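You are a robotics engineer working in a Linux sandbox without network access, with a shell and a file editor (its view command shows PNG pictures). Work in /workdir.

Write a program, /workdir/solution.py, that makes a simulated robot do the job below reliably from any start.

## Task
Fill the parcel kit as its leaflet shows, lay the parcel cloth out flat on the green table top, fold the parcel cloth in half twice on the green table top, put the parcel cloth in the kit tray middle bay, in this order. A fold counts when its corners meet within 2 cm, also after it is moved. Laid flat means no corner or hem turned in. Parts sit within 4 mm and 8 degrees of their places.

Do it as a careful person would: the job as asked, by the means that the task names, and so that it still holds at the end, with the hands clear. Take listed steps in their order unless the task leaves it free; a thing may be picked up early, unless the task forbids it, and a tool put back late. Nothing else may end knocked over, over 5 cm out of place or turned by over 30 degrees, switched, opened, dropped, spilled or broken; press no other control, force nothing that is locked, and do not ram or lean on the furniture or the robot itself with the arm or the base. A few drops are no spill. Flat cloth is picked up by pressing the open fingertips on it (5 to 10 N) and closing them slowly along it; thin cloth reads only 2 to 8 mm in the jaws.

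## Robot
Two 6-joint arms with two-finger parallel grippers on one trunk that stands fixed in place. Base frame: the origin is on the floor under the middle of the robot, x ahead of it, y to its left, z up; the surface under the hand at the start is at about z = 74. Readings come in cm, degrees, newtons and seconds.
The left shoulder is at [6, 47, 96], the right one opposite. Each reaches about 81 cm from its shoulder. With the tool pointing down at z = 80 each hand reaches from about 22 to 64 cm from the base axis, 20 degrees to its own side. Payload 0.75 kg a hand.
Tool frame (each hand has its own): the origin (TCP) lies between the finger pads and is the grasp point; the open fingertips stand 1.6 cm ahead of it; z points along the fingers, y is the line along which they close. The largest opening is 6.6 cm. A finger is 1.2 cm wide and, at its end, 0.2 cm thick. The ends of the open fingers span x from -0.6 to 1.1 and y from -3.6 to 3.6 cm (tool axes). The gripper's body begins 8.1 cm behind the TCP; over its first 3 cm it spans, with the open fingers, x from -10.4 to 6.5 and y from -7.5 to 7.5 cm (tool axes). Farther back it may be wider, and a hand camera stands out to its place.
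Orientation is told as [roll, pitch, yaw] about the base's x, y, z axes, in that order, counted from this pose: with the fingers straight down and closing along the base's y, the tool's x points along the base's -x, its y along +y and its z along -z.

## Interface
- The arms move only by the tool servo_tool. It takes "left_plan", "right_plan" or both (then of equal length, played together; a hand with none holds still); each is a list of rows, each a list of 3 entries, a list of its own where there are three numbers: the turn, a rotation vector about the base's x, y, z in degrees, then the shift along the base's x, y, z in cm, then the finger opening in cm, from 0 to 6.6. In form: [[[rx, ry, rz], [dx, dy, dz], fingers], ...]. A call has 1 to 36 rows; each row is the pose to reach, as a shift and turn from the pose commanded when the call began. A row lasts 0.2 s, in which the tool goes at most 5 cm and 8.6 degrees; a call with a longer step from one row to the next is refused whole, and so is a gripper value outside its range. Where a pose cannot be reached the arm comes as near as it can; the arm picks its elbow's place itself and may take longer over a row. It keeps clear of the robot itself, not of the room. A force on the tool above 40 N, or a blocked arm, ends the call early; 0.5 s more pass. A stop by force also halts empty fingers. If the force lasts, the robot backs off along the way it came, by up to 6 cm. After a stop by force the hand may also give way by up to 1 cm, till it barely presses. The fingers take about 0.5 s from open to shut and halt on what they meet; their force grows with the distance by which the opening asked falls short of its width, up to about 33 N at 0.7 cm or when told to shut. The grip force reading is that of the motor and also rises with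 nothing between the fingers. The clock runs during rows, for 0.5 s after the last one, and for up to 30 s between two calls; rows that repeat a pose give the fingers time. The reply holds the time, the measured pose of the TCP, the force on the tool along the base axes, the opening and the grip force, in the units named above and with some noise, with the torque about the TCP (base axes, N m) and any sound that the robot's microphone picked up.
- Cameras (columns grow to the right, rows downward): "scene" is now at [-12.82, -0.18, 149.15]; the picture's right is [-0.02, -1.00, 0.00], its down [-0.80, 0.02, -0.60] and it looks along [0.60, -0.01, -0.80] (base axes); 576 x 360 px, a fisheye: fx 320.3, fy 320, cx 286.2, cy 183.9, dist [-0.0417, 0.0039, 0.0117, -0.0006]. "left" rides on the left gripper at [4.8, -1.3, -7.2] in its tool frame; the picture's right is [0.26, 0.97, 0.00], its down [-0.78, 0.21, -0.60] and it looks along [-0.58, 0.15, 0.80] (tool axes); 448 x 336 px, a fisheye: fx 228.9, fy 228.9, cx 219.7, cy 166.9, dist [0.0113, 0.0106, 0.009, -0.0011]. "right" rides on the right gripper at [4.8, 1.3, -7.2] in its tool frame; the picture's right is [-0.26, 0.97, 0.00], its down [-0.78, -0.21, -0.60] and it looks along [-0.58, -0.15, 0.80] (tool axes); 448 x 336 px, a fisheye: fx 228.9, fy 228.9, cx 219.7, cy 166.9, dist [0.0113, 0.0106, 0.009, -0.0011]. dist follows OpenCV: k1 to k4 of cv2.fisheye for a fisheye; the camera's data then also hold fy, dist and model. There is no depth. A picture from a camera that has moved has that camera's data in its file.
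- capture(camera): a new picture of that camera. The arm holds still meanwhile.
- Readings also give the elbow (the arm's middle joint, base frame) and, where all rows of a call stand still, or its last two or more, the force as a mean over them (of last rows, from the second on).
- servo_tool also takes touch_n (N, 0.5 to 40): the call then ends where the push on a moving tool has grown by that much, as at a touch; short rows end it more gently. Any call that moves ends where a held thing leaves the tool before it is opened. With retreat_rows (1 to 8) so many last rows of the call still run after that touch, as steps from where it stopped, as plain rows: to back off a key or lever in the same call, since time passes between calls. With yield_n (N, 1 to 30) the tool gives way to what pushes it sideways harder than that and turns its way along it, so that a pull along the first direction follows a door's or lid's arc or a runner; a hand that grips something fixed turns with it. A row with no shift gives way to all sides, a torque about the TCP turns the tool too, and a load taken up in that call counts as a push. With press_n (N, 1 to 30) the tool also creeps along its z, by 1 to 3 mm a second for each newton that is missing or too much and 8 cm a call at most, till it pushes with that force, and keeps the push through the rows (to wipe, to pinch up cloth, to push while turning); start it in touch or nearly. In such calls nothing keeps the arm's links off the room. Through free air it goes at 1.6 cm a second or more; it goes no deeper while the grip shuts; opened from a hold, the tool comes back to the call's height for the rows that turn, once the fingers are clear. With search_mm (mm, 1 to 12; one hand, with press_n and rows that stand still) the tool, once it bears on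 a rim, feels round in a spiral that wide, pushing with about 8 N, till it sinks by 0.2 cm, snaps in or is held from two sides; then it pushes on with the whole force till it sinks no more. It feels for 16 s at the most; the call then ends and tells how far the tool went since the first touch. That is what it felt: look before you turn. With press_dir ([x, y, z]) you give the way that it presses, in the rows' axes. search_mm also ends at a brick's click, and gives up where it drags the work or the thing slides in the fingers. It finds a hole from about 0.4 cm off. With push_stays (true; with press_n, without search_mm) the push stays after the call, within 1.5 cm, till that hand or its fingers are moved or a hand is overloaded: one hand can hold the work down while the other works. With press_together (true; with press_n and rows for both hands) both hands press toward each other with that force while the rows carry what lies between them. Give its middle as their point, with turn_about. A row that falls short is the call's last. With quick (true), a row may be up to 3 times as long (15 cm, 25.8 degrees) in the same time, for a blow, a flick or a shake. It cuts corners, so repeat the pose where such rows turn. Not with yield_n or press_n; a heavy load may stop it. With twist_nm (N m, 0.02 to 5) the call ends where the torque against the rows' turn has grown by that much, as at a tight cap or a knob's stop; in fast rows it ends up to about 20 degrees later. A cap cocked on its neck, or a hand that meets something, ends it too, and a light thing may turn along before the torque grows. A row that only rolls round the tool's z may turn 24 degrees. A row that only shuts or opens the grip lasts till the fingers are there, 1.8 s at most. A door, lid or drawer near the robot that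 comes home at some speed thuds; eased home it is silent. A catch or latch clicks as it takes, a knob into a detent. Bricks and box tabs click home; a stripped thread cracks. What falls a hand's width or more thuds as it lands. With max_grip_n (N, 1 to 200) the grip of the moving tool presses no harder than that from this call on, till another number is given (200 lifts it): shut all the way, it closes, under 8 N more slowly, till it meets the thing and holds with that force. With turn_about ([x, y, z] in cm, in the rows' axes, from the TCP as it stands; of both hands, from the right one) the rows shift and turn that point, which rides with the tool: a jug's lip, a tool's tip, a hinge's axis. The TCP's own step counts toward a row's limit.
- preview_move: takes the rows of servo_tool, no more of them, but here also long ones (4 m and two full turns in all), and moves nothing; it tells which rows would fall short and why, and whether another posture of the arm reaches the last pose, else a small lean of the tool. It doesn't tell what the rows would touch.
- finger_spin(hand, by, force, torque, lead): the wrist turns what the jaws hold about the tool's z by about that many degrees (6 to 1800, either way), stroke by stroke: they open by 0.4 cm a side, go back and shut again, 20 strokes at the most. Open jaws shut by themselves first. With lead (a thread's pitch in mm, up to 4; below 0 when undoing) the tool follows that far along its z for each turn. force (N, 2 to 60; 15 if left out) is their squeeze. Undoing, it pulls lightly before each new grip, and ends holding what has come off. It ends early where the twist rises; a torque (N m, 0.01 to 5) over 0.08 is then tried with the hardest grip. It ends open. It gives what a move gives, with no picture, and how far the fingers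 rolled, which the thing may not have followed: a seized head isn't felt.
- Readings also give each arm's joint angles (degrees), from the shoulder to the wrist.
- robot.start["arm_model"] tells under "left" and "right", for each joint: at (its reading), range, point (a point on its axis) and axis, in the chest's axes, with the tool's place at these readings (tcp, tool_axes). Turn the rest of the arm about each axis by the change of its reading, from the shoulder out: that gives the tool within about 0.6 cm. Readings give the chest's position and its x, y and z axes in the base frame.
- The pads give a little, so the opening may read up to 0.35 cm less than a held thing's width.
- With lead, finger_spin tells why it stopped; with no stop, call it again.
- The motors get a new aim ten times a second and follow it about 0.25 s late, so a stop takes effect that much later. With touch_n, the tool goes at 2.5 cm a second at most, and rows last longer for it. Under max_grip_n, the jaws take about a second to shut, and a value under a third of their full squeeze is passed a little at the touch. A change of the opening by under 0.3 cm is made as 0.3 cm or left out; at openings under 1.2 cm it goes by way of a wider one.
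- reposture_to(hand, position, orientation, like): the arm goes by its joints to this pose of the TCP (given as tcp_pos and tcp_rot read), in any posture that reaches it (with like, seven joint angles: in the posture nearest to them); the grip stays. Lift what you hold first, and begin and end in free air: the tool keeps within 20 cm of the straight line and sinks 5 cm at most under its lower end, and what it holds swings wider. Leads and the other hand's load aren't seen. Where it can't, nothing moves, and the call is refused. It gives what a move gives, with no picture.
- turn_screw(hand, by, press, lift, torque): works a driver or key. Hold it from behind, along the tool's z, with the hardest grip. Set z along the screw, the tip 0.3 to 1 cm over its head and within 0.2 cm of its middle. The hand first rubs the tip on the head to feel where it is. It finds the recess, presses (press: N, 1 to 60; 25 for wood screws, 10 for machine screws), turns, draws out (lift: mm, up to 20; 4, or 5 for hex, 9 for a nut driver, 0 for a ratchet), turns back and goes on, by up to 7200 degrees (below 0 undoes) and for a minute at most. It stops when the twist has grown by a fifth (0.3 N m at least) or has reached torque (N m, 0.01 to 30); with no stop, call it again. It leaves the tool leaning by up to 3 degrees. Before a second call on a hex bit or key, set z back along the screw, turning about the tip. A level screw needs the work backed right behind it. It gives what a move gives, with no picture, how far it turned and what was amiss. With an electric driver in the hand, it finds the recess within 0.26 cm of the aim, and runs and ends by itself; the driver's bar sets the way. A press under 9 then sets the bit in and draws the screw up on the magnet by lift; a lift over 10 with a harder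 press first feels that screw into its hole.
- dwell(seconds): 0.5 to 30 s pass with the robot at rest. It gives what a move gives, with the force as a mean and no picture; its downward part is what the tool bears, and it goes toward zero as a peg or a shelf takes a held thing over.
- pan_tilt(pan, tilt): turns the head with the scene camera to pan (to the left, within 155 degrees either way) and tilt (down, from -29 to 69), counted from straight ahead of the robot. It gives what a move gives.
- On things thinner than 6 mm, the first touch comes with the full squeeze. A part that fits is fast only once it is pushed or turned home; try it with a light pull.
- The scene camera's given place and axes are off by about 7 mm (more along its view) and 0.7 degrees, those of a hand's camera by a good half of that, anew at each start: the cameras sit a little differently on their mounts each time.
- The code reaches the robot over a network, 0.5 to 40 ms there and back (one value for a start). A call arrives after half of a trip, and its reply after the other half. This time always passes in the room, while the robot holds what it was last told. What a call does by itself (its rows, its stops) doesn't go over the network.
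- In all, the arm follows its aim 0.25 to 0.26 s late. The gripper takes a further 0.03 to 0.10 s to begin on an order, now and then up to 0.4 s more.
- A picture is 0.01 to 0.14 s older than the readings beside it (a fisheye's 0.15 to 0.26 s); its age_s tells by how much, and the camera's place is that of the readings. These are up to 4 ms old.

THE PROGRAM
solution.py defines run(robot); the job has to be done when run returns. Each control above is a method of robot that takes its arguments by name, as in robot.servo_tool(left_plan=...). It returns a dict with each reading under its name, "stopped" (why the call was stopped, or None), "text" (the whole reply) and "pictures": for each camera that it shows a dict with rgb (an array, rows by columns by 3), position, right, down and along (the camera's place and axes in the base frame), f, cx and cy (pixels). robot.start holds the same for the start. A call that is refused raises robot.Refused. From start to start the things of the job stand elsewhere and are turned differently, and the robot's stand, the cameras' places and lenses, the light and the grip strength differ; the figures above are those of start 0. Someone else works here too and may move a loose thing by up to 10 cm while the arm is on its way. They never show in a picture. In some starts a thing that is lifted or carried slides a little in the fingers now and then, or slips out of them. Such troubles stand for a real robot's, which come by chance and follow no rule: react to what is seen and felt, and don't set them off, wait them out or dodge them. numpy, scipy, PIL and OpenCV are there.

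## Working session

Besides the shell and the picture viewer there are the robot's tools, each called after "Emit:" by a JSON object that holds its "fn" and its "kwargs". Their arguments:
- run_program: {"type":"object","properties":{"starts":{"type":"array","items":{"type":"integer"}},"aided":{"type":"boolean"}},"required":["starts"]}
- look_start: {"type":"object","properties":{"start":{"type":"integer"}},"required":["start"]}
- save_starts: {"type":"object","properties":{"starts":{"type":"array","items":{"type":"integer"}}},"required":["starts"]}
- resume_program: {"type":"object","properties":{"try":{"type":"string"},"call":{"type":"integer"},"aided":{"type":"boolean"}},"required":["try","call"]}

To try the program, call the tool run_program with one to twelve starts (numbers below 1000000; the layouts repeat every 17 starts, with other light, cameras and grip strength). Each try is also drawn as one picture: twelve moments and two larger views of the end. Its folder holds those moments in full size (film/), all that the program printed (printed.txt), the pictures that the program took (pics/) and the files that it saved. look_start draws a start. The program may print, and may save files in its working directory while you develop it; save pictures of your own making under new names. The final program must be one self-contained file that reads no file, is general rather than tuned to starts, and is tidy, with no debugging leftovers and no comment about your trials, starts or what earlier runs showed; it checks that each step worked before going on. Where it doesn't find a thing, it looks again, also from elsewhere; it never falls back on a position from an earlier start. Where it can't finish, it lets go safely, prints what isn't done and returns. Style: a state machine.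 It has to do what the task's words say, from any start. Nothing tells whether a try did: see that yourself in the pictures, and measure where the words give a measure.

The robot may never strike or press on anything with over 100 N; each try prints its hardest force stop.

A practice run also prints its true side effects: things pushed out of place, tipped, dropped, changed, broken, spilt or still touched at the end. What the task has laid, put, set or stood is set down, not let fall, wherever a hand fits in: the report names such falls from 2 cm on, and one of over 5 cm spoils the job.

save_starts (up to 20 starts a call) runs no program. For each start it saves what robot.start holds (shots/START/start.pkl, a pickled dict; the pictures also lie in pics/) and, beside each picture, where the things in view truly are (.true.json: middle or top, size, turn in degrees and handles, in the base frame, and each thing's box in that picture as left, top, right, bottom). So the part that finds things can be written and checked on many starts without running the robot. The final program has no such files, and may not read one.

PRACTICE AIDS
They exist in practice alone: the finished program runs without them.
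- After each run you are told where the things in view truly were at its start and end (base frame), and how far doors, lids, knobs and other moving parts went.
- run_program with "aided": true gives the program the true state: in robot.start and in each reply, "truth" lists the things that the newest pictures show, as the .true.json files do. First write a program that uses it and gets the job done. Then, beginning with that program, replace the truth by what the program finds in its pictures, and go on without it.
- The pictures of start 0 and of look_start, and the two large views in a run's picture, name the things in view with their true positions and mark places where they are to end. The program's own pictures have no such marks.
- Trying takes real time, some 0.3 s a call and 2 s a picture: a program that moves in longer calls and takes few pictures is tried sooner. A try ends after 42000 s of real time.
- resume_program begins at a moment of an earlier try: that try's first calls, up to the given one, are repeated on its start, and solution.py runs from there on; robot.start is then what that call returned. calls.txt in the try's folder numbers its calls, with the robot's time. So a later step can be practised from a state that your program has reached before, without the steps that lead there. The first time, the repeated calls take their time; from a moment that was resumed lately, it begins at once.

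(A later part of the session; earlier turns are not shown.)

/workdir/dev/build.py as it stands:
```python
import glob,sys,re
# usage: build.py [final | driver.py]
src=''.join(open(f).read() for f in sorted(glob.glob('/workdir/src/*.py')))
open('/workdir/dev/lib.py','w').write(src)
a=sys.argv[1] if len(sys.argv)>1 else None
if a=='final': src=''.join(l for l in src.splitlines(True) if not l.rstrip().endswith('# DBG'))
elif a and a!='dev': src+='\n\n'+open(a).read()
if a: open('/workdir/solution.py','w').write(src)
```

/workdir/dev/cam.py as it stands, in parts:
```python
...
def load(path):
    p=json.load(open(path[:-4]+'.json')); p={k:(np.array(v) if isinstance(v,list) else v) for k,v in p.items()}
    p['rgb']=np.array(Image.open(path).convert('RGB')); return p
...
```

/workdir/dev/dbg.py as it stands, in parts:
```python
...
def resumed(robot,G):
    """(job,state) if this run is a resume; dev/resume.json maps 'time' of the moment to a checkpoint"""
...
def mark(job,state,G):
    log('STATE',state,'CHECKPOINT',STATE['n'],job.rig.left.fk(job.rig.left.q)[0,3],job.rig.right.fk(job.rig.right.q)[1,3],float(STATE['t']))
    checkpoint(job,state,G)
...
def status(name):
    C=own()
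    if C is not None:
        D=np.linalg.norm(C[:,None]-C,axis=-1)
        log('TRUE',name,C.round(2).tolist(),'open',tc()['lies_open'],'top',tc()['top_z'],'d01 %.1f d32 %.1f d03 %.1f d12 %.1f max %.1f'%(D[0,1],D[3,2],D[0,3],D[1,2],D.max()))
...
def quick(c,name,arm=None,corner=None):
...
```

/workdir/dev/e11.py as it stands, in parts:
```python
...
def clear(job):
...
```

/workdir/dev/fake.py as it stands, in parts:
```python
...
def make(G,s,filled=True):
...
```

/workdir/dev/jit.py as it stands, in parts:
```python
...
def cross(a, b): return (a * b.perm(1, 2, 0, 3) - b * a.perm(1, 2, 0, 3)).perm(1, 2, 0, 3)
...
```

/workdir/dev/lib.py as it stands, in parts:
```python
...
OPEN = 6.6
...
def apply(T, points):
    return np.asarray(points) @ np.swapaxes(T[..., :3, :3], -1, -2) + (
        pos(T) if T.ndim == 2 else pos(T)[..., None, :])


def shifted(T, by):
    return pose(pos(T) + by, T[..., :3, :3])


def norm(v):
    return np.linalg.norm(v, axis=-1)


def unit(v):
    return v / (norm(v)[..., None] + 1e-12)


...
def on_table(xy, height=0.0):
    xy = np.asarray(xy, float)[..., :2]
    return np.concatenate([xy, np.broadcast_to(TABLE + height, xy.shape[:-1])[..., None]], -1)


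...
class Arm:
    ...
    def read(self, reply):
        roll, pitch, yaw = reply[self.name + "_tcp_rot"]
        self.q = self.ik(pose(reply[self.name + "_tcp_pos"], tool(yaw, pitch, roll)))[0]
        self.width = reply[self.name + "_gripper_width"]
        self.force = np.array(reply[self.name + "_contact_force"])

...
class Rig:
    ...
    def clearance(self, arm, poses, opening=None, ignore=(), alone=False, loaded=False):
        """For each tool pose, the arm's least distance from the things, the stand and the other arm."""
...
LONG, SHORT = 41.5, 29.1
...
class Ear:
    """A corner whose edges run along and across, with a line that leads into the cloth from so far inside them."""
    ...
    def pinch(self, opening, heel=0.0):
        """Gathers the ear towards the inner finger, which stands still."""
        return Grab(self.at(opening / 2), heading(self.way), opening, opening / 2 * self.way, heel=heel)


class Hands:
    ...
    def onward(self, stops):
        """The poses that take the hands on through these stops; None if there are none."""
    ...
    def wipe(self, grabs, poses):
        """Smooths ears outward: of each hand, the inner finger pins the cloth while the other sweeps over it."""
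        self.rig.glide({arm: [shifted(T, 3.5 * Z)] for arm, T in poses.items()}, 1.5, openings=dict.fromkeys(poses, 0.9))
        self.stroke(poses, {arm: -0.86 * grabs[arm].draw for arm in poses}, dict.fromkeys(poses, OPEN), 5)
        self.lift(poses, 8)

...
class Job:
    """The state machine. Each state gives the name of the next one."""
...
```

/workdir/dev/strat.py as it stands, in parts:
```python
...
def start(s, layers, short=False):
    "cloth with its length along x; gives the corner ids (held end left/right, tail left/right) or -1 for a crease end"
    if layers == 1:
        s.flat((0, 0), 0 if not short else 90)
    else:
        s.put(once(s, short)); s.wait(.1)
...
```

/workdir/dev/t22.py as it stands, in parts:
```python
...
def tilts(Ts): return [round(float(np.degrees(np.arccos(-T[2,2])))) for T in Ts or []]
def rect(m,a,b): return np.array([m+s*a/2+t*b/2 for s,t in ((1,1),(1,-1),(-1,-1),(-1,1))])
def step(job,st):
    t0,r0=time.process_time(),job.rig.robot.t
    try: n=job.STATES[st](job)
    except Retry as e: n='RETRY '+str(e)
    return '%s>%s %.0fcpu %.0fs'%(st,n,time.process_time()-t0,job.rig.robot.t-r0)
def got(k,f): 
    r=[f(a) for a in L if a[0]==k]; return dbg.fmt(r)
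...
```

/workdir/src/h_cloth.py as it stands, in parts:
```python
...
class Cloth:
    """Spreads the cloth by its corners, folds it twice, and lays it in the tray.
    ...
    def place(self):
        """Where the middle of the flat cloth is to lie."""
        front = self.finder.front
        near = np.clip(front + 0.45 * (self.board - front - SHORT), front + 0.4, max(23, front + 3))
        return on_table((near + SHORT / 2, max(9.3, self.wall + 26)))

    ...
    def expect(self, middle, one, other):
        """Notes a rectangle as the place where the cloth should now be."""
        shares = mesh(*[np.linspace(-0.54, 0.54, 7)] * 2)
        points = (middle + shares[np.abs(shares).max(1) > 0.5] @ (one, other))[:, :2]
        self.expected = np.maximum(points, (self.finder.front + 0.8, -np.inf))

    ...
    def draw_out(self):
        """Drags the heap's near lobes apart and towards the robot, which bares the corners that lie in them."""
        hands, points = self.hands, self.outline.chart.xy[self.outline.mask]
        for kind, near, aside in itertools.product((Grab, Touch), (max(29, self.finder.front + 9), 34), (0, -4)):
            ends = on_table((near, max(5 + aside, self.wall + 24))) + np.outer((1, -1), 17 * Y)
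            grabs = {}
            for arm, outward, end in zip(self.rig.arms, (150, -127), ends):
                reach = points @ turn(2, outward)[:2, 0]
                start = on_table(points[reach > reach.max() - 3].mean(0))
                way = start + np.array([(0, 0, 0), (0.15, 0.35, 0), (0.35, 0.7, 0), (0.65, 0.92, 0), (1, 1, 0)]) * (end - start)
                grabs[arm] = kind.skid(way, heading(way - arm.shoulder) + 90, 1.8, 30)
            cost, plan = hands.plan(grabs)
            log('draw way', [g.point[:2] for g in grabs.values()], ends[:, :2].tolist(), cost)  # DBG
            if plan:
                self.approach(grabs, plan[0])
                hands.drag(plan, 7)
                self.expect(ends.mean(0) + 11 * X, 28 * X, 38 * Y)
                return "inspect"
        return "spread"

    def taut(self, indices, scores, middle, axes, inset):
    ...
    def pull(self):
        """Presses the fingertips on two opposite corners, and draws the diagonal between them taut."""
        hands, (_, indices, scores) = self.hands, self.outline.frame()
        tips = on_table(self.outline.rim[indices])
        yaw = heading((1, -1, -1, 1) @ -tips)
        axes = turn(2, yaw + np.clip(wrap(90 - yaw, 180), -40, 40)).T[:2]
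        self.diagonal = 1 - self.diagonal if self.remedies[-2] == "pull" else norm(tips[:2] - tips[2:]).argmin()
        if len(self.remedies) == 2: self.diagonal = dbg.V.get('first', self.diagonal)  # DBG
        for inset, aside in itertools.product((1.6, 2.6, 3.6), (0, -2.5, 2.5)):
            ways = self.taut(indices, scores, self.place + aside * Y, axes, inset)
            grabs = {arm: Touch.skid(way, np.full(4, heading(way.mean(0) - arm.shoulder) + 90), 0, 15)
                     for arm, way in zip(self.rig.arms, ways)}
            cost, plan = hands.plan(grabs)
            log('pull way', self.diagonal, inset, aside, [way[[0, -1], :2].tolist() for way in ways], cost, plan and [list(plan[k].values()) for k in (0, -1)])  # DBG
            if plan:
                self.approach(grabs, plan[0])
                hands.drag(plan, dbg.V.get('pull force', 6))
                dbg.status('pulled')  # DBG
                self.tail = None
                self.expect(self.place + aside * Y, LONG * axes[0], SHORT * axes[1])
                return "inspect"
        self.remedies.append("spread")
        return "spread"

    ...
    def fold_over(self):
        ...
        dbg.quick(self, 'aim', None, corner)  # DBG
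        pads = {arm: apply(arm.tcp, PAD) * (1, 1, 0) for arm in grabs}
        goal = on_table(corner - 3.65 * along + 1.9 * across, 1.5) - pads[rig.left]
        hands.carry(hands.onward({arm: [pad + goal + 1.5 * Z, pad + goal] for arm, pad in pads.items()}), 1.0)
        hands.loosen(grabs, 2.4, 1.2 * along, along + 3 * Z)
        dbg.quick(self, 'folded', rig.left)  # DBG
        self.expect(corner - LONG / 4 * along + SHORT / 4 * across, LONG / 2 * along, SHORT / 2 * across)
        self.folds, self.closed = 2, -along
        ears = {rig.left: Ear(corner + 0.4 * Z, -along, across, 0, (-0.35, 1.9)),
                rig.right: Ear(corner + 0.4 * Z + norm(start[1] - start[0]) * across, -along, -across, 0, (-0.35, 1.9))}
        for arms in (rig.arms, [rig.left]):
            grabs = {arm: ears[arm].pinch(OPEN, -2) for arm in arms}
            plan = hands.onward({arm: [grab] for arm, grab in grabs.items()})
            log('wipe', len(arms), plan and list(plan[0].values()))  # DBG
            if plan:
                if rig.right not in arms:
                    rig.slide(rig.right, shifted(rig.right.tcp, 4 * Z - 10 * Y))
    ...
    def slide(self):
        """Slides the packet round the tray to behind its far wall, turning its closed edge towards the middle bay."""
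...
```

```bash
cd /workdir; sed -i 's/heading((1, -1, -1, 1) @ -tips)/heading((-1, 1, 1, -1) @ tips)/' src/h_cloth.py; python3 dev/build.py dev; cat > dev/t59.py <<'EOF'
# the cloth states on the kinematic stand-in with a drawn cloth
exec(open('/workdir/dev/t22.py').read().split('for s in eval')[0])
pw=lambda a:(a[1],a[2],a[3],a[5],a[6] and [tilts(p) for p in a[6]])
for s in eval(sys.argv[1]):
    job=fake.make(G,s); R=job.rig.robot; c=job.cloth; print('==',s,'front',job.finder.front,'board %.1f wall %.1f leaflet end'%(c.board,c.wall),apply(job.finder.leaflet.T,[[0,-21,0]])[0,:2],'place',c.place[:2],flush=True)
    c.hands.stretch=lambda p:36.8
    if 'heap' in sys.argv:
        t=next(t for t in R.truth if t['name']=='parcel cloth'); P=np.array(t['corners']+t['own_corners'])[:,:2]; R.poly=cv2.convexHull(np.float32(P))[:,0]
        step(job,'inspect'); print(step(job,'draw out'),got('draw way',lambda a:round(a[3],1))); w=[a for a in L if a[0]=='draw way'][-1]; L.clear()
        a,b=on_table(np.array(w[2])); R.poly=np.array([a+(-2.5,2.5,0),b+(-1.5,-2,0),b+(27,2,0),b+(24,16,0),a+(19,-6,0),a+(11,0,0),a+(3,4,0)])
        print(' ',step(job,'inspect'),step(job,'pull'),got('pull way',pw)); L.clear()
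        F=rect(c.place,SHORT*X,LONG*Y); R.poly=F+[(0,0,0),(1,2,0),(0,0,0),(3,-4,0)]
        print(' ',step(job,'inspect'),step(job,'pull'),got('pull way',pw)); L.clear()
    F=rect(c.place,SHORT*X,LONG*Y); c.remedies=['draw out','pull','pull']
    if 'untuck' in sys.argv:
        for k in range(4):
            d=2.0+s%2; R.poly=np.array([*F[:k],F[k]+1.41*d*unit(F[k-1]-F[k]),F[k]+1.41*d*unit(F[k-3]-F[k]),*F[k+1:]]); c.remedies=['draw out','pull','pull']; c.expect(c.place,X*SHORT,Y*LONG)
            print('  ',step(job,'inspect')[:15],step(job,'untuck'),got('untuck way',lambda a:(a[1][0],a[4])),end=''); L.clear()
        print()
    if 'fold' in sys.argv:
        R.poly=F; c.expect(c.place,X*SHORT,Y*LONG)
        print(' ',step(job,'inspect'),step(job,'fold'),got('fold way',lambda a:(a[2],a[3])),end=' '); t=[a[2] for a in L if a[0]=='fold way'][-1]; L.clear()
        R.poly=rect(on_table(t)+(SHORT/4-.4)*X,15*X,42.3*Y); step(job,'inspect')
        print(step(job,'fold over'),got('fold over way',lambda a:(a[2],a[3],tilts(a[4]))),got('wipe',lambda a:(a[1],tilts(a[2])))); L.clear()
        if c.folds!=2: continue
        R.poly=rect(on_table(c.expected.mean(0)),15.6*np.cross(Z,c.closed),21*c.closed); step(job,'inspect')
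        print('   ',step(job,'stow')[:12],step(job,'slide'),got('slide way',lambda a:(a[1],a[4],a[6])),got('dragged',lambda a:round(a[1][0][2])),end=' '); L.clear()
        if not c.slides: print(); continue
        R.poly=rect(on_table(c.expected.mean(0)),15.6*np.cross(Z,c.closed),21*c.closed); step(job,'inspect')
        print(step(job,'stow'),got('packet',lambda a:a[1:]),got('stow way',lambda a:(a[2],tilts(a[3]))),step(job,'check')[:12]); L.clear()
EOF
cd dev; (timeout 560 python3 t59.py "range(0,8)" heap untuck fold > /tmp/a.txt 2>&1 & timeout 560 python3 t59.py "range(8,17)" heap untuck fold > /tmp/b.txt 2>&1; wait); cat /tmp/a.txt /tmp/b.txt | grep -v "^the cloth is not" | cut -c1-330
```

```text
== 0 front 17.9 board 52.2 wall -17.4 leaflet end [52.37 13.9 ] place [34.79  9.3 ]
draw out>inspect 9cpu 18s (0.80)
  inspect>pull 1cpu 4s pull>inspect 4cpu 17s ((1 1.60 0 1.69 ((12 0) (12 24))))
  inspect>pull 1cpu 4s pull>inspect 4cpu 16s ((0 1.60 0 2.25 ((12 12) (24 12))))
   inspect>untuck  untuck>inspect 1cpu 28s ((l 0.18))the cloth is not flat yet: a corner is turned in
   inspect>untuck  untuck>inspect 1cpu 28s ((r 0.18))the cloth is not flat yet: a corner is turned in
   inspect>untuck  untuck>inspect 3cpu 27s ((l 0.97))the cloth is not flat yet: a corner is turned in
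   inspect>untuck  untuck>inspect 1cpu 27s ((l 1.11))
  inspect>fold 2cpu 11s fold>inspect 1cpu 28s (([29.5 13.5] 0.63)) fold over>inspect 3cpu 45s ((7.10 3.28 (28 4))) ((2 ()) (1 (8)))
    stow>slide 0 slide>inspect 1cpu 24s (([36.05  0.35] 3.33 1.77)) (16 20 24 24 20 12 8) stow>check 1cpu 29s ((16.39 -0.05 -0.04)) ((0.48 (4 0))) check>RETRY 
== 1 front 22.0 board 59.6 wall -27.4 leaflet end [59.56 10.91] place [39.55  9.3 ]
draw out>inspect 9cpu 19s (1.60)
  inspect>pull 1cpu 5s pull>inspect 6cpu 17s ((1 1.60 0 1.41 ((12 0) (12 12))))
  inspect>pull 1cpu 4s pull>inspect 5cpu 17s ((0 1.60 0 2.43 ((12 24) (12 12))))
   inspect>untuck  untuck>inspect 2cpu 28s ((l 0.15))the cloth is not flat yet: a corner is turned in
   inspect>untuck  untuck>inspect 1cpu 28s ((r 1.67))the cloth is not flat yet: a corner is turned in
   inspect>untuck  untuck>inspect 1cpu 28s ((r 0.67))the cloth is not flat yet: a corner is turned in
   inspect>untuck  untuck>inspect 1cpu 28s ((l 0.80))
  inspect>fold 1cpu 6s fold>inspect 1cpu 28s (([29.5 13.5] 1.62)) fold over>inspect 2cpu 45s ((5.00 3.62 (28 4))) ((2 ()) (1 (8)))
    stow>slide 0 slide>inspect 2cpu 26s (([36.05 -1.74] 3.37 1.78)) (4 12 16 20 24 24 20 16) stow>check 1cpu 25s ((16.50 -0.06 0.03)) ((0.64 (1 0))) check>RETRY 
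== 2 front 17.9 board 51.8 wall -22.4 leaflet end [51.76 11.81] place [34.59  9.3 ]
draw out>inspect 8cpu 18s (1.40)
  inspect>pull 1cpu 4s pull>inspect 4cpu 17s ((1 1.60 0 1.82 ((12 0) (12 24))))
  inspect>pull 1cpu 4s pull>inspect 4cpu 16s ((0 1.60 0 2.36 ((12 12) (24 12))))
   inspect>untuck  untuck>inspect 1cpu 28s ((l 0.18))the cloth is not flat yet: a corner is turned in
   inspect>untuck  untuck>inspect 1cpu 27s ((r 0.18))the cloth is not flat yet: a corner is turned in
   inspect>untuck  untuck>inspect 1cpu 27s ((l 0.71))the cloth is not flat yet: a corner is turned in
   inspect>untuck  untuck>inspect 1cpu 27s ((l 1.25))
  inspect>fold 2cpu 8s fold>inspect 1cpu 30s (([29.5 13.5] 0.60)) fold over>inspect 3cpu 45s ((5.00 3.31 (28 4))) ((2 ()) (1 (8)))
    stow>slide 0 slide>inspect 1cpu 24s (([36.05 -1.74] 3.30 1.24)) (4 12 16 20 16 8 4) stow>check 1cpu 24s ((16.40 -0.04 -0.02)) ((0.61 (4 0))) check>RETRY 
== 3 front 17.9 board 52.9 wall -32.4 leaflet end [52.86  0.1 ] place [35.09  9.3 ]
draw out>inspect 10cpu 20s (1.10)
  inspect>pull 3cpu 9s pull>inspect 5cpu 17s ((1 1.60 0 1.40 ((0 0) (12 24))))
  inspect>pull 1cpu 4s pull>inspect 5cpu 15s ((0 1.60 0 2.26 ((12 12) (24 12))))
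   inspect>untuck  untuck>inspect 2cpu 28s ((l 0.21))the cloth is not flat yet: a corner is turned in
   inspect>untuck  untuck>inspect 1cpu 28s ((r 0.25))the cloth is not flat yet: a corner is turned in
   inspect>untuck  untuck>inspect 1cpu 28s ((l 0.15))the cloth is not flat yet: a corner is turned in
   inspect>untuck  untuck>inspect 1cpu 28s ((l 0.67))
  inspect>fold 1cpu 6s fold>inspect 1cpu 28s (([29.5 13.5] 1.05)) fold over>inspect 3cpu 45s ((5.00 3.30 (28 4))) ((2 ()) (1 (8)))
    stow>slide 0 slide>inspect 1cpu 25s (([36.05 -1.74] 3.02 0.86)) (0 0 0 8 8 4 4) stow>check 1cpu 24s ((16.39 -0.04 -0.04)) ((0.67 (4 0))) check>RETRY 
== 4 front 22.0 board 58.9 wall -37.4 leaflet end [59.71 -6.29] place [39.55  9.3 ]
draw out>inspect 5cpu 18s (4.70)
  inspect>pull 1cpu 5s pull>inspect 6cpu 17s ((1 1.60 0 1.40 ((12 0) (12 12))))
  inspect>pull 1cpu 4s pull>inspect 5cpu 17s ((0 1.60 0 2.43 ((12 24) (12 12))))
   inspect>untuck  untuck>inspect 2cpu 27s ((l 0.14))the cloth is not flat yet: a corner is turned in
   inspect>untuck  untuck>inspect 1cpu 27s ((r 1.60))the cloth is not flat yet: a corner is turned in
   inspect>untuck  untuck>inspect 1cpu 28s ((r 0.59))the cloth is not flat yet: a corner is turned in
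   inspect>untuck  untuck>inspect 1cpu 27s ((l 0.80))
  inspect>fold 1cpu 6s fold>inspect 1cpu 28s (([29.5 13.5] 1.62)) fold over>inspect 2cpu 47s ((5.00 4.55 (28 4))) ((2 ()) (1 (8)))
    stow>slide 0 slide>inspect 3cpu 27s (([36.05 -1.74] 3.29 1.29)) (0 0 0 8 16 16 16 16) stow>check 1cpu 25s ((16.41 -0.05 -0.04)) ((0.92 (1 0))) check>RETRY 
== 5 front 17.9 board 47.8 wall -32.4 leaflet end [47.84 -2.3 ] place [32.85  9.3 ]
draw out>inspect 9cpu 19s (1.00)
  inspect>pull 3cpu 10s pull>inspect 4cpu 17s ((1 1.60 0 3.03 ((12 0) (12 36))))
  inspect>pull 3cpu 9s pull>inspect 4cpu 17s ((0 1.60 0 2.99 ((24 24) (36 24))))
   inspect>untuck  untuck>inspect 2cpu 28s ((l 0.08))the cloth is not flat yet: a corner is turned in
   inspect>untuck  untuck>inspect 1cpu 28s ((r 0.20))the cloth is not flat yet: a corner is turned in
   inspect>untuck  untuck>inspect 1cpu 28s ((l 0.87))the cloth is not flat yet: a corner is turned in
   inspect>untuck  untuck>inspect 1cpu 28s ((l 1.44))
  inspect>fold 2cpu 17s fold>inspect 1cpu 27s (([29.5 13.5] 1.43)) fold over>inspect 2cpu 42s ((5.00 4.30 (32 8))) ((2 ()) (1 (8)))
    stow>slide 0 slide>inspect 1cpu 25s (([36.05 -1.74] 2.75 0.89)) (0 0 0 4 8 4 4) stow>check 1cpu 24s ((16.39 -0.04 -0.00)) ((0.68 (4 0))) check>RETRY 
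== 6 front 22.0 board 62.0 wall -27.4 leaflet end [61.98  6.5 ] place [39.55  9.3 ]
draw out>inspect 9cpu 19s (1.50)
  inspect>pull 1cpu 5s pull>inspect 5cpu 17s ((1 1.60 0 1.41 ((12 0) (12 12))))
  inspect>pull 1cpu 4s pull>inspect 4cpu 17s ((0 1.60 0 2.43 ((12 24) (12 12))))
   inspect>untuck  untuck>inspect 2cpu 27s ((l 0.14))the cloth is not flat yet: a corner is turned in
   inspect>untuck  untuck>inspect 1cpu 27s ((r 1.59))the cloth is not flat yet: a corner is turned in
   inspect>untuck  untuck>inspect 1cpu 28s ((r 0.59))the cloth is not flat yet: a corner is turned in
   inspect>untuck  untuck>inspect 1cpu 27s ((l 0.80))
  inspect>fold 1cpu 6s fold>inspect 1cpu 28s (([29.5 13.5] 1.62)) fold over>inspect 2cpu 45s ((5.00 3.61 (28 4))) ((2 ()) (1 (8)))
    stow>slide 0 slide>inspect 2cpu 26s (([36.05 -1.75] 3.37 1.78)) (4 12 16 24 24 24 20 16) stow>check 1cpu 25s ((16.50 -0.05 -0.01)) ((0.64 (1 0))) check>RETRY 
== 7 front 17.9 board 57.3 wall -22.4 leaflet end [57.27 20.86] place [37.07  9.3 ]
draw out>inspect 9cpu 18s (0.70)
  inspect>pull 1cpu 5s pull>inspect 5cpu 17s ((1 1.60 0 1.55 ((12 0) (12 24))))
  inspect>pull 1cpu 4s pull>inspect 4cpu 17s ((0 1.60 0 2.09 ((0 12) (24 12))))
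   inspect>untuck  untuck>inspect 1cpu 28s ((l 0.17))the cloth is not flat yet: a corner is turned in
   inspect>untuck  untuck>inspect 1cpu 28s ((r 0.66))the cloth is not flat yet: a corner is turned in
   inspect>untuck  untuck>inspect 1cpu 28s ((r 0.50))the cloth is not flat yet: a corner is turned in
   inspect>untuck  untuck>inspect 1cpu 28s ((l 0.84))
  inspect>fold 1cpu 6s fold>inspect 1cpu 29s (([29.5 13.5] 1.01)) fold over>inspect 3cpu 45s ((5.00 3.31 (28 4))) ((2 ()) (1 (8)))
    stow>slide 0 slide>inspect 1cpu 24s (([36.05 -1.74] 3.30 1.24)) (4 12 16 20 16 8 4) stow>check 1cpu 24s ((16.39 -0.04 -0.05)) ((0.62 (4 0))) check>RETRY 
== 8 front 22.0 board 53.8 wall -27.4 leaflet end [53.78  7.63] place [37.76  9.3 ]
draw out>inspect 9cpu 19s (0.70)
  inspect>pull 3cpu 9s pull>inspect 5cpu 17s ((1 1.60 0 1.33 ((0 0) (12 12))))
  inspect>pull 3cpu 9s pull>inspect 4cpu 15s ((0 1.60 0 1.69 ((0 12) (12 12))))
   inspect>untuck  untuck>inspect 1cpu 27s ((l 0.15))the cloth is not flat yet: a corner is turned in
   inspect>untuck  untuck>inspect 1cpu 27s ((r 0.81))the cloth is not flat yet: a corner is turned in
   inspect>untuck  untuck>inspect 1cpu 27s ((r 0.58))the cloth is not flat yet: a corner is turned in
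   inspect>untuck  untuck>inspect 1cpu 27s ((l 0.83))
  inspect>fold 1cpu 6s fold>inspect 1cpu 28s (([29.5 13.5] 1.68)) fold over>inspect 3cpu 45s ((5.00 3.61 (28 4))) ((2 ()) (1 (8)))
    stow>slide 0 slide>inspect 2cpu 26s (([36.05 -1.74] 3.37 1.78)) (4 12 16 20 24 24 20 16) stow>check 1cpu 25s ((16.50 -0.06 -0.03)) ((0.63 (1 0))) check>RETRY 
== 9 front 22.0 board 58.3 wall -27.4 leaflet end [60.78  1.93] place [39.55  9.3 ]
draw out>inspect 9cpu 19s (1.30)
  inspect>pull 1cpu 4s pull>inspect 5cpu 17s ((1 1.60 0 1.40 ((12 0) (12 12))))
  inspect>pull 1cpu 4s pull>inspect 4cpu 17s ((0 1.60 0 2.43 ((12 24) (12 12))))
   inspect>untuck  untuck>inspect 1cpu 28s ((l 0.15))the cloth is not flat yet: a corner is turned in
   inspect>untuck  untuck>inspect 1cpu 28s ((r 1.68))the cloth is not flat yet: a corner is turned in
   inspect>untuck  untuck>inspect 1cpu 28s ((r 0.67))the cloth is not flat yet: a corner is turned in
   inspect>untuck  untuck>inspect 1cpu 28s ((l 0.80))
  inspect>fold 1cpu 6s fold>inspect 1cpu 28s (([29.5 13.5] 1.62)) fold over>inspect 2cpu 45s ((5.00 3.63 (28 4))) ((2 ()) (1 (8)))
    stow>slide 0 slide>inspect 1cpu 26s (([36.05 -1.74] 3.33 1.78)) (4 8 16 20 24 24 20 16) stow>check 1cpu 25s ((16.50 -0.06 0.01)) ((0.64 (1 0))) check>RETRY 
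== 10 front 17.9 board 56.1 wall -22.4 leaflet end [56.57  6.65] place [36.53  9.3 ]
draw out>inspect 9cpu 19s (1.00)
  inspect>pull 1cpu 5s pull>inspect 4cpu 17s ((1 1.60 0 1.56 ((12 0) (12 24))))
  inspect>pull 1cpu 4s pull>inspect 4cpu 17s ((0 1.60 0 2.06 ((12 12) (24 12))))
   inspect>untuck  untuck>inspect 2cpu 27s ((l 0.16))the cloth is not flat yet: a corner is turned in
   inspect>untuck  untuck>inspect 1cpu 27s ((r 0.48))the cloth is not flat yet: a corner is turned in
   inspect>untuck  untuck>inspect 1cpu 27s ((r 0.55))the cloth is not flat yet: a corner is turned in
   inspect>untuck  untuck>inspect 1cpu 27s ((l 0.88))
  inspect>fold 3cpu 11s fold>inspect 1cpu 28s (([29.5 13.5] 1.10)) fold over>inspect 3cpu 45s ((5.00 3.31 (28 4))) ((2 ()) (1 (8)))
    stow>slide 0 slide>inspect 1cpu 24s (([36.05 -1.75] 3.32 1.24)) (4 12 16 20 16 8 4) stow>check 1cpu 24s ((16.39 -0.04 -0.03)) ((0.62 (4 0))) check>RETRY 
== 11 front 17.9 board 52.2 wall -27.4 leaflet end [52.2  10.24] place [34.79  9.3 ]
draw out>inspect 9cpu 19s (0.90)
  inspect>pull 1cpu 4s pull>inspect 5cpu 17s ((1 1.60 0 1.73 ((12 0) (12 24))))
  inspect>pull 1cpu 4s pull>inspect 4cpu 16s ((0 1.60 0 2.31 ((12 12) (24 12))))
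   inspect>untuck  untuck>inspect 2cpu 28s ((l 0.21))the cloth is not flat yet: a corner is turned in
   inspect>untuck  untuck>inspect 1cpu 28s ((r 0.22))the cloth is not flat yet: a corner is turned in
   inspect>untuck  untuck>inspect 2cpu 28s ((l 0.21))the cloth is not flat yet: a corner is turned in
   inspect>untuck  untuck>inspect 1cpu 28s ((l 0.67))
  inspect>fold 1cpu 6s fold>inspect 1cpu 28s (([29.5 13.5] 1.05)) fold over>inspect 2cpu 47s ((5.00 4.19 (28 4))) ((2 ()) (1 (8)))
    stow>slide 0 slide>inspect 1cpu 25s (([36.05 -1.75] 3.37 0.97)) (0 4 8 12 12 8 4) stow>check 1cpu 25s ((16.39 -0.06 -0.01)) ((0.91 (4 0))) check>RETRY 
== 12 front 22.0 board 61.6 wall -27.4 leaflet end [61.61 12.96] place [39.55  9.3 ]
draw out>inspect 9cpu 19s (1.50)
  inspect>pull 1cpu 5s pull>inspect 6cpu 17s ((1 1.60 0 1.40 ((12 0) (12 12))))
  inspect>pull 1cpu 4s pull>inspect 5cpu 17s ((0 1.60 0 2.43 ((12 24) (12 12))))
   inspect>untuck  untuck>inspect 2cpu 27s ((l 0.13))the cloth is not flat yet: a corner is turned in
   inspect>untuck  untuck>inspect 1cpu 27s ((r 1.59))the cloth is not flat yet: a corner is turned in
   inspect>untuck  untuck>inspect 1cpu 28s ((r 0.60))the cloth is not flat yet: a corner is turned in
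   inspect>untuck  untuck>inspect 1cpu 27s ((l 0.80))
  inspect>fold 1cpu 6s fold>inspect 1cpu 28s (([29.5 13.5] 1.62)) fold over>inspect 3cpu 45s ((5.00 3.60 (28 4))) ((2 ()) (1 (8)))
    stow>slide 0 slide>inspect 1cpu 26s (([36.05 -1.74] 3.37 1.78)) (4 12 16 20 24 24 20 16) stow>check 1cpu 25s ((16.50 -0.06 -0.03)) ((0.63 (1 0))) check>RETRY 
== 13 front 17.9 board 53.1 wall -32.4 leaflet end [53.13  4.3 ] place [35.21  9.3 ]
draw out>inspect 9cpu 19s (1.60)
  inspect>pull 3cpu 9s pull>inspect 5cpu 16s ((1 1.60 0 1.46 ((0 0) (12 24))))
  inspect>pull 1cpu 4s pull>inspect 4cpu 15s ((0 1.60 0 2.18 ((12 12) (24 12))))
   inspect>untuck  untuck>inspect 1cpu 28s ((l 0.21))the cloth is not flat yet: a corner is turned in
   inspect>untuck  untuck>inspect 1cpu 28s ((r 0.28))the cloth is not flat yet: a corner is turned in
   inspect>untuck  untuck>inspect 1cpu 28s ((l 0.14))the cloth is not flat yet: a corner is turned in
   inspect>untuck  untuck>inspect 1cpu 28s ((l 0.64))
  inspect>fold 1cpu 6s fold>inspect 1cpu 28s (([29.5 13.5] 1.04)) fold over>inspect 3cpu 45s ((5.00 3.30 (28 4))) ((2 ()) (1 (8)))
    stow>slide 0 slide>inspect 1cpu 25s (([36.05 -1.74] 3.30 0.86)) (0 0 0 8 8 4 4) stow>check 1cpu 24s ((16.39 -0.04 -0.01)) ((0.68 (4 0))) check>RETRY 
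== 14 front 22.0 board 58.0 wall -27.4 leaflet end [58.    4.05] place [39.55  9.3 ]
draw out>inspect 9cpu 19s (1.10)
  inspect>pull 1cpu 5s pull>inspect 6cpu 17s ((1 1.60 0 1.40 ((12 0) (12 12))))
  inspect>pull 1cpu 4s pull>inspect 4cpu 17s ((0 1.60 0 2.43 ((12 24) (12 12))))
   inspect>untuck  untuck>inspect 1cpu 27s ((l 0.14))the cloth is not flat yet: a corner is turned in
   inspect>untuck  untuck>inspect 1cpu 27s ((r 1.60))the cloth is not flat yet: a corner is turned in
   inspect>untuck  untuck>inspect 1cpu 28s ((r 0.59))the cloth is not flat yet: a corner is turned in
   inspect>untuck  untuck>inspect 1cpu 27s ((l 0.80))
  inspect>fold 1cpu 6s fold>inspect 1cpu 28s (([29.5 13.5] 1.62)) fold over>inspect 2cpu 45s ((5.00 3.60 (28 4))) ((2 ()) (1 (8)))
    stow>slide 0 slide>inspect 1cpu 26s (([36.05 -1.74] 3.34 1.77)) (4 12 16 24 24 24 20 16) stow>check 1cpu 25s ((16.50 -0.06 -0.03)) ((0.64 (1 0))) check>RETRY 
== 15 front 17.9 board 58.5 wall -32.4 leaflet end [58.55  5.  ] place [37.55  9.3 ]
draw out>inspect 10cpu 20s (1.40)
  inspect>pull 1cpu 5s pull>inspect 5cpu 17s ((1 1.60 0 1.51 ((12 0) (12 12))))
  inspect>pull 1cpu 4s pull>inspect 4cpu 17s ((0 1.60 0 2.12 ((0 12) (12 12))))
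   inspect>untuck  untuck>inspect 1cpu 28s ((l 0.17))the cloth is not flat yet: a corner is turned in
   inspect>untuck  untuck>inspect 1cpu 28s ((r 0.79))the cloth is not flat yet: a corner is turned in
   inspect>untuck  untuck>inspect 1cpu 28s ((r 0.55))the cloth is not flat yet: a corner is turned in
   inspect>untuck  untuck>inspect 1cpu 28s ((l 0.83))
  inspect>fold 1cpu 6s fold>inspect 1cpu 28s (([29.5 13.5] 1.69)) fold over>inspect 2cpu 45s ((5.00 3.62 (28 4))) ((2 ()) (1 (8)))
    stow>slide 0 slide>inspect 1cpu 26s (([36.05 -1.74] 3.39 0.89)) (0 0 0 4 8 8 4 4) stow>check 1cpu 24s ((16.39 -0.04 0.02)) ((0.68 (4 0))) check>RETRY 
== 16 front 22.0 board 60.0 wall -27.4 leaflet end [61.67  4.39] place [39.55  9.3 ]
draw out>inspect 9cpu 19s (1.20)
  inspect>pull 1cpu 5s pull>inspect 5cpu 17s ((1 1.60 0 1.40 ((12 0) (12 12))))
  inspect>pull 1cpu 4s pull>inspect 4cpu 17s ((0 1.60 0 2.43 ((12 24) (12 12))))
   inspect>untuck  untuck>inspect 1cpu 27s ((l 0.13))the cloth is not flat yet: a corner is turned in
   inspect>untuck  untuck>inspect 1cpu 27s ((r 1.58))the cloth is not flat yet: a corner is turned in
   inspect>untuck  untuck>inspect 1cpu 28s ((r 0.59))the cloth is not flat yet: a corner is turned in
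   inspect>untuck  untuck>inspect 1cpu 27s ((l 0.80))
  inspect>fold 1cpu 6s fold>inspect 1cpu 28s (([29.5 13.5] 1.62)) fold over>inspect 2cpu 45s ((5.00 3.63 (28 4))) ((2 ()) (1 (8)))
    stow>slide 0 slide>inspect 1cpu 26s (([36.05 -1.75] 3.37 1.78)) (4 12 16 20 24 24 20 16) stow>check 1cpu 25s ((16.50 -0.06 -0.02)) ((0.64 (1 0))) check>RETRY 
```

```bash
cd /workdir; python3 - <<'EOF'
p='src/h_cloth.py'; s=open(p).read()
i=s.index('        ears = {rig.left: Ear(corner + 0.4'); j=s.index('        return "inspect"\n\n    # ------------------------------------------------------------ stowing')
s=s[:i]+'''        rig.slide(rig.right, shifted(rig.right.tcp, 4 * Z - 14 * Y))
        for margin in (norm(start[1] - start[0]) - 1.9, 1.9):
            grab = Ear(corner + 0.4 * Z, -along, across, 0, (-0.35, margin)).pinch(OPEN, -2)
            plan = hands.onward({rig.left: [grab]})
            log('wipe', margin, plan and list(plan[0].values()), plan and rig.clearance(rig.left, plan[0][rig.left][None], OPEN, [self.finder.cloth]))  # DBG
            if plan:
                hands.wipe({rig.left: grab}, plan[0])
                dbg.quick(self, 'wiped')  # DBG
'''+s[j:]
open(p,'w').write(s)
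EOF
python3 dev/build.py dev; cd dev; sed -i "s/got('wipe',lambda a:(a\[1\],tilts(a\[2\])))/got('wipe',lambda a:(a[1],tilts(a[2]),a[3]))/" t59.py;  timeout 560 python3 t59.py "[0,4,5,7]" fold | grep -o "fold over>.*" ; cat > e12.py <<'EOF'
# ---- dev: experiments from a checkpoint; variants are popped from dev/queue.json
import os, time, traceback, json
def run(robot):
    T0 = time.time()
    job, state = dbg.resumed(robot, globals())
    q = json.load(open('/workdir/dev/queue.json')); V = q.pop(0); json.dump(q, open('/workdir/dev/queue.json', 'w'))
    dbg.V.update({'quick': 1, 'keep': 1, 'go on': 1, 'trace': 1} | V); log('XP VARIANT', V)
    c = job.cloth
    for k, v in Cloth(job.rig, job.finder).__dict__.items(): c.__dict__.setdefault(k, v)
    for k, v in V.get('set', {}).items(): setattr(c, k, v)
    states = dict(Job.STATES)
    if os.path.exists('/workdir/dev/extra.py'): exec(open('/workdir/dev/extra.py').read(), globals()); states |= EXTRA
    state, todo = V.get('state', state), list(V.get('then', []))
    try:
        while state not in V.get('stop', ['stow']) + ['done', 'spread'] and time.time() - T0 < 60 * V.get('cap', 45):
            dbg.mark(job, state, globals()); n = states[state](job); log('did', state, 'min', (time.time() - T0) / 60)
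            state = todo.pop(0) if todo else n
            if state in ('pull', 'untuck') and state != n: c.remedies.append(state)
    except Exception as e:
        log('EXCEPTION', traceback.format_exc()); print(traceback.format_exc()[-600:])
    dbg.mark(job, state, globals()); dbg.status('end')
    for l in open('log.txt'):
        if ' XP ' in l or 'lifted' in l or 'pulled' in l: print(l.split(' mean ')[0][:190].rstrip())
EOF
ls extra.py; cat resume.txt; grep -E "^\[14[0-9] " ../runs/022_start92/log.txt | cut -c1-220
```

```text
fold over>inspect 2cpu 59s ((7.10 3.63 (28 4))) ((13.23 (8) [1.78]) (1.90 (4) [2.39]))
fold over>inspect 2cpu 62s ((5.00 4.55 (28 4))) ((13.21 (12) [1.65]) (1.90 (4) [2.39]))
fold over>inspect 2cpu 57s ((5.00 4.30 (32 8))) ((13.20 (12) [1.67]) (1.90 (4) [2.39]))
fold over>inspect 2cpu 61s ((5.00 4.53 (28 4))) ((13.21 (12) [1.68]) (1.90 (4) [2.39]))
022_start92
[143 369] pressed (([-0.1   0.07  0.  ] [ 0.6 -1.1  5.8] -2.98 -4.08) ([-0.06 -0.07 -0.14] [0.1 1.  5.4] 3.13 -30.02))
[144 373] stroked (([ 0.08 -0.12  0.15] [ 3.7 -3.9 -1.4] 6.60) ([-0.04  0.02  0.03] [ 4.8  4.3 -5. ] 6.60))
[145 376] did smooth min 33.17
[145 376] STATE inspect CHECKPOINT 145 26.67 -8.27 376.00
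[149 379] TRUE look ((23.95 30.35 74.50) (52.62 28.13 74.10) (50.06 -13.44 74.10) (20.89 -10.02 74.10)) open 0.97 top 74.70 d01 28.8 d32 29.4 d03 40.5 d12 41.7 max 51.0
[149 379] shape [29.59 41.37 29.09 40.36] area 0.99 0.99 depths -0.25 0.44 tips (0.38 0.65 0.83 0.25) sure 1.00
[149 379] XP verdict fold true flat True
[149 379] shape [29.59 41.37 29.09 40.36] area 0.99 0.99 depths -0.25 0.44 tips (0.38 0.65 0.83 0.25) sure 1.00
[149 379] did inspect min 33.38
[149 379] STATE fold CHECKPOINT 149 49.47 -18.17 379.10
[149 379] fold way ((36.10 -12.00) (38.50 28.80)) [29.5 13.5] 1.26ls: cannot access 'extra.py': No such file or directory
```

```bash
cd /workdir; echo '[{"state":"pull","set":{"remedies":["draw out","spread","pull"]},"then":["inspect","pull","inspect"],"stop":["finish"],"cap":40}]' > dev/queue.json; python3 dev/build.py dev/e12.py
```

```text
(no output)
```

Emit:
{"fn": "resume_program", "kwargs": {"try": "022_start92", "call": 149, "aided": true}}

```text
start 92: the program ran to its end; ended at 620 s after 128 calls; force stops 0; side effects: pk gum1 on the floor; pk candle1 on the floor; picture: runs/024_start92/film.png
truly, at the start (base frame, cm): black foam block middle [29.1, 43.4, 76.0], turned -23.0 degrees; pink foam block middle [34.2, 25.1, 76.0], turned -90.0 degrees; thread reel middle [40.8, 12.4, 77.1], turned 98.0 degrees; gum bottle middle [24.6, -5.7, 77.9], turned -103.0 degrees; gum bottle middle [32.5, 9.8, 77.9], turned 120.0 degrees; thread reel middle [59.7, 11.6, 77.1], turned 127.0 degrees; candle middle [33.5, 19.4, 78.2], turned -105.0 degrees; wax stick middle [33.8, -7.0, 74.8], turned -110.0 degrees; parcel seal middle [28.1, -11.7, 78.2], turned -44.0 degrees; wax stick middle [26.3, 6.8, 74.8], turned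 -66.0 degrees; candle middle [37.6, -15.5, 78.2], turned -77.0 degrees; parcel cloth middle [48.6, -4.1, 75.6], its own corners [[37.7, 1.0, 74.1], [50.1, 1.9, 74.4], [61.8, -9.3, 74.1], [43.9, -18.6, 74.1]], 32% lying open; kit tray middle bay top [34.0, -38.0, 74.4], turned -90.0 degrees; kit tray middle [34.0, -38.0, 75.5], turned -90.0 degrees
truly, at the end (base frame, cm): black foam block middle [28.2, 72.0, 76.9], turned -79.0 degrees; pink foam block middle [18.5, 83.8, 81.4], turned 89.0 degrees; thread reel middle [27.5, 91.3, 80.2], turned 153.0 degrees; gum bottle middle [29.0, -86.6, 75.6], turned 162.0 degrees; thread reel middle [24.7, 85.5, 81.9], turned 153.0 degrees; candle middle [28.7, 75.9, 75.0], turned 52.0 degrees; wax stick middle [28.0, 82.7, 79.6], turned 148.0 degrees; parcel seal middle [33.2, -91.9, 75.2], turned 91.0 degrees; wax stick middle [23.2, 82.0, 79.6], turned -90.0 degrees; parcel cloth middle [34.6, -38.1, 74.8], its own corners [[45.2, -31.6, 75.0], [45.2, -31.3, 74.5], [43.6, -31.9, 76.2], [45.0, -32.2, 75.6]], 26% lying open; green table top top [47.0, -5.0, 74.0], turned -90.0 degrees; kit tray middle bay top [34.0, -38.0, 74.4], turned -90.0 degrees; kit tray middle [34.0, -38.0, 75.5], turned -90.0 degrees
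0 0.30))
[190 459] XP f-released spread 42.1 (3d 42.1) rel ((0.90 21.00 0.90) (0.30 20.40 0.10) (-0.30 -21.10 0.10) (-0.90 -20.40 0.30))
[194 462] XP verdict 1 None
[194 462] XP looked spread 42.1 (3d 42.1) rel ((0.90 21.00 0.90) (0.30 20.40 0.10) (-0.30 -21.10 0.10) (-0.90 -20.40 0.30))
[198 470] XP before spread 42.1 (3d 42.1) rel ((0.90 21.00 0.90) (0.30 20.40 0.10) (-0.30 -21.10 0.10) (-0.90 -20.40 0.30))
[204 482] lifted 0 ((left 4.70 0.84) (right 4.70 0.94))
[214 501] lifted 1 ((left 5.10 0.36))
[215 501] XP taken spread 37.1 (3d 37.3) rel ((0.30 18.70 0.80) (-0.30 18.10 0.10) (0.50 -18.30 1.70) (-0.40 -18.40 4.40))
[217 507] XP aim spread 5.9 (3d 9.2) rel ((-0.50 3.00 0.80) (-1.00 2.40 0.10) (1.10 -2.80 5.00) (0.40 -2.60 7.80))
[221 514] XP folded spread 1.8 (3d 2.4) rel ((-0.10 0.40 0.30) (-0.60 -0.30 0.10) (0.60 -1.00 2.00) (0.20 0.80 1.30))
[228 532] XP wiped spread 1.4 (3d 2.2) rel ((-0.10 0.30 0.30) (-0.60 -0.40 0.10) (0.50 -0.60 2.00) (0.20 0.70 1.30))
[233 545] XP wiped spread 1.4 (3d 1.8) rel ((-0.10 0.00 0.20) (-0.60 -0.60 0.10) (0.40 -0.00 1.50) (0.20 0.60 0.90))
[238 556] XP verdict 2 None
[238 556] XP looked spread 1.4 (3d 1.8) rel ((-0.10 0.00 0.20) (-0.60 -0.60 0.10) (0.40 -0.00 1.50) (0.20 0.60 0.90))
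[241 562] XP before slide spread 1.4 (3d 1.8) rel ((-0.10 0.00 0.20) (-0.60 -0.60 0.10) (0.40 -0.00 1.50) (0.20 0.60 0.90))
[251 583] XP slid spread 1.4 (3d 1.8) rel ((0.00 0.00 0.20) (-0.60 0.60 0.10) (-0.00 -0.30 1.50) (0.60 -0.30 1.00))
[257 590] XP verdict 2 None
[257 590] XP looked spread 1.4 (3d 1.8) rel ((0.00 0.00 0.20) (-0.60 0.60 0.10) (-0.00 -0.30 1.50) (0.60 -0.30 1.00))
[260 593] XP s-before spread 1.4 (3d 1.8) rel ((0.00 0.00 0.20) (-0.60 0.60 0.10) (-0.00 -0.30 1.50) (0.60 -0.30 1.00))
[266 604] lifted 0 ((right 5.50 0.67))
[267 604] XP s-taken spread 1.4 (3d 1.8) rel ((0.10 0.00 0.20) (-0.50 0.60 0.10) (-0.10 -0.40 1.50) (0.50 -0.30 1.00))
[269 607] XP s-raised spread 1.4 (3d 1.8) rel ((0.10 0.00 0.20) (-0.60 0.60 0.10) (-0.10 -0.30 1.60) (0.60 -0.30 1.00))
[271 610] XP s-half spread 1.6 (3d 4.0) rel ((0.50 0.20 2.40) (-0.00 0.40 1.20) (-1.00 -0.20 5.00) (0.60 -0.50 3.50))
[273 612] XP s-landed spread 1.7 (3d 2.4) rel ((0.40 0.10 1.00) (0.50 0.40 0.50) (-1.10 -0.10 2.20) (0.30 -0.50 1.60))
[275 617] XP s-opened spread 1.7 (3d 2.4) rel ((0.50 0.10 1.00) (0.50 0.40 0.50) (-1.20 -0.10 2.20) (0.20 -0.50 1.60))
[277 620] XP stowed spread 1.7 (3d 2.4) rel ((0.50 0.10 1.00) (0.50 0.40 0.50) (-1.20 -0.10 2.20) (0.20 -0.50 1.60))
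```

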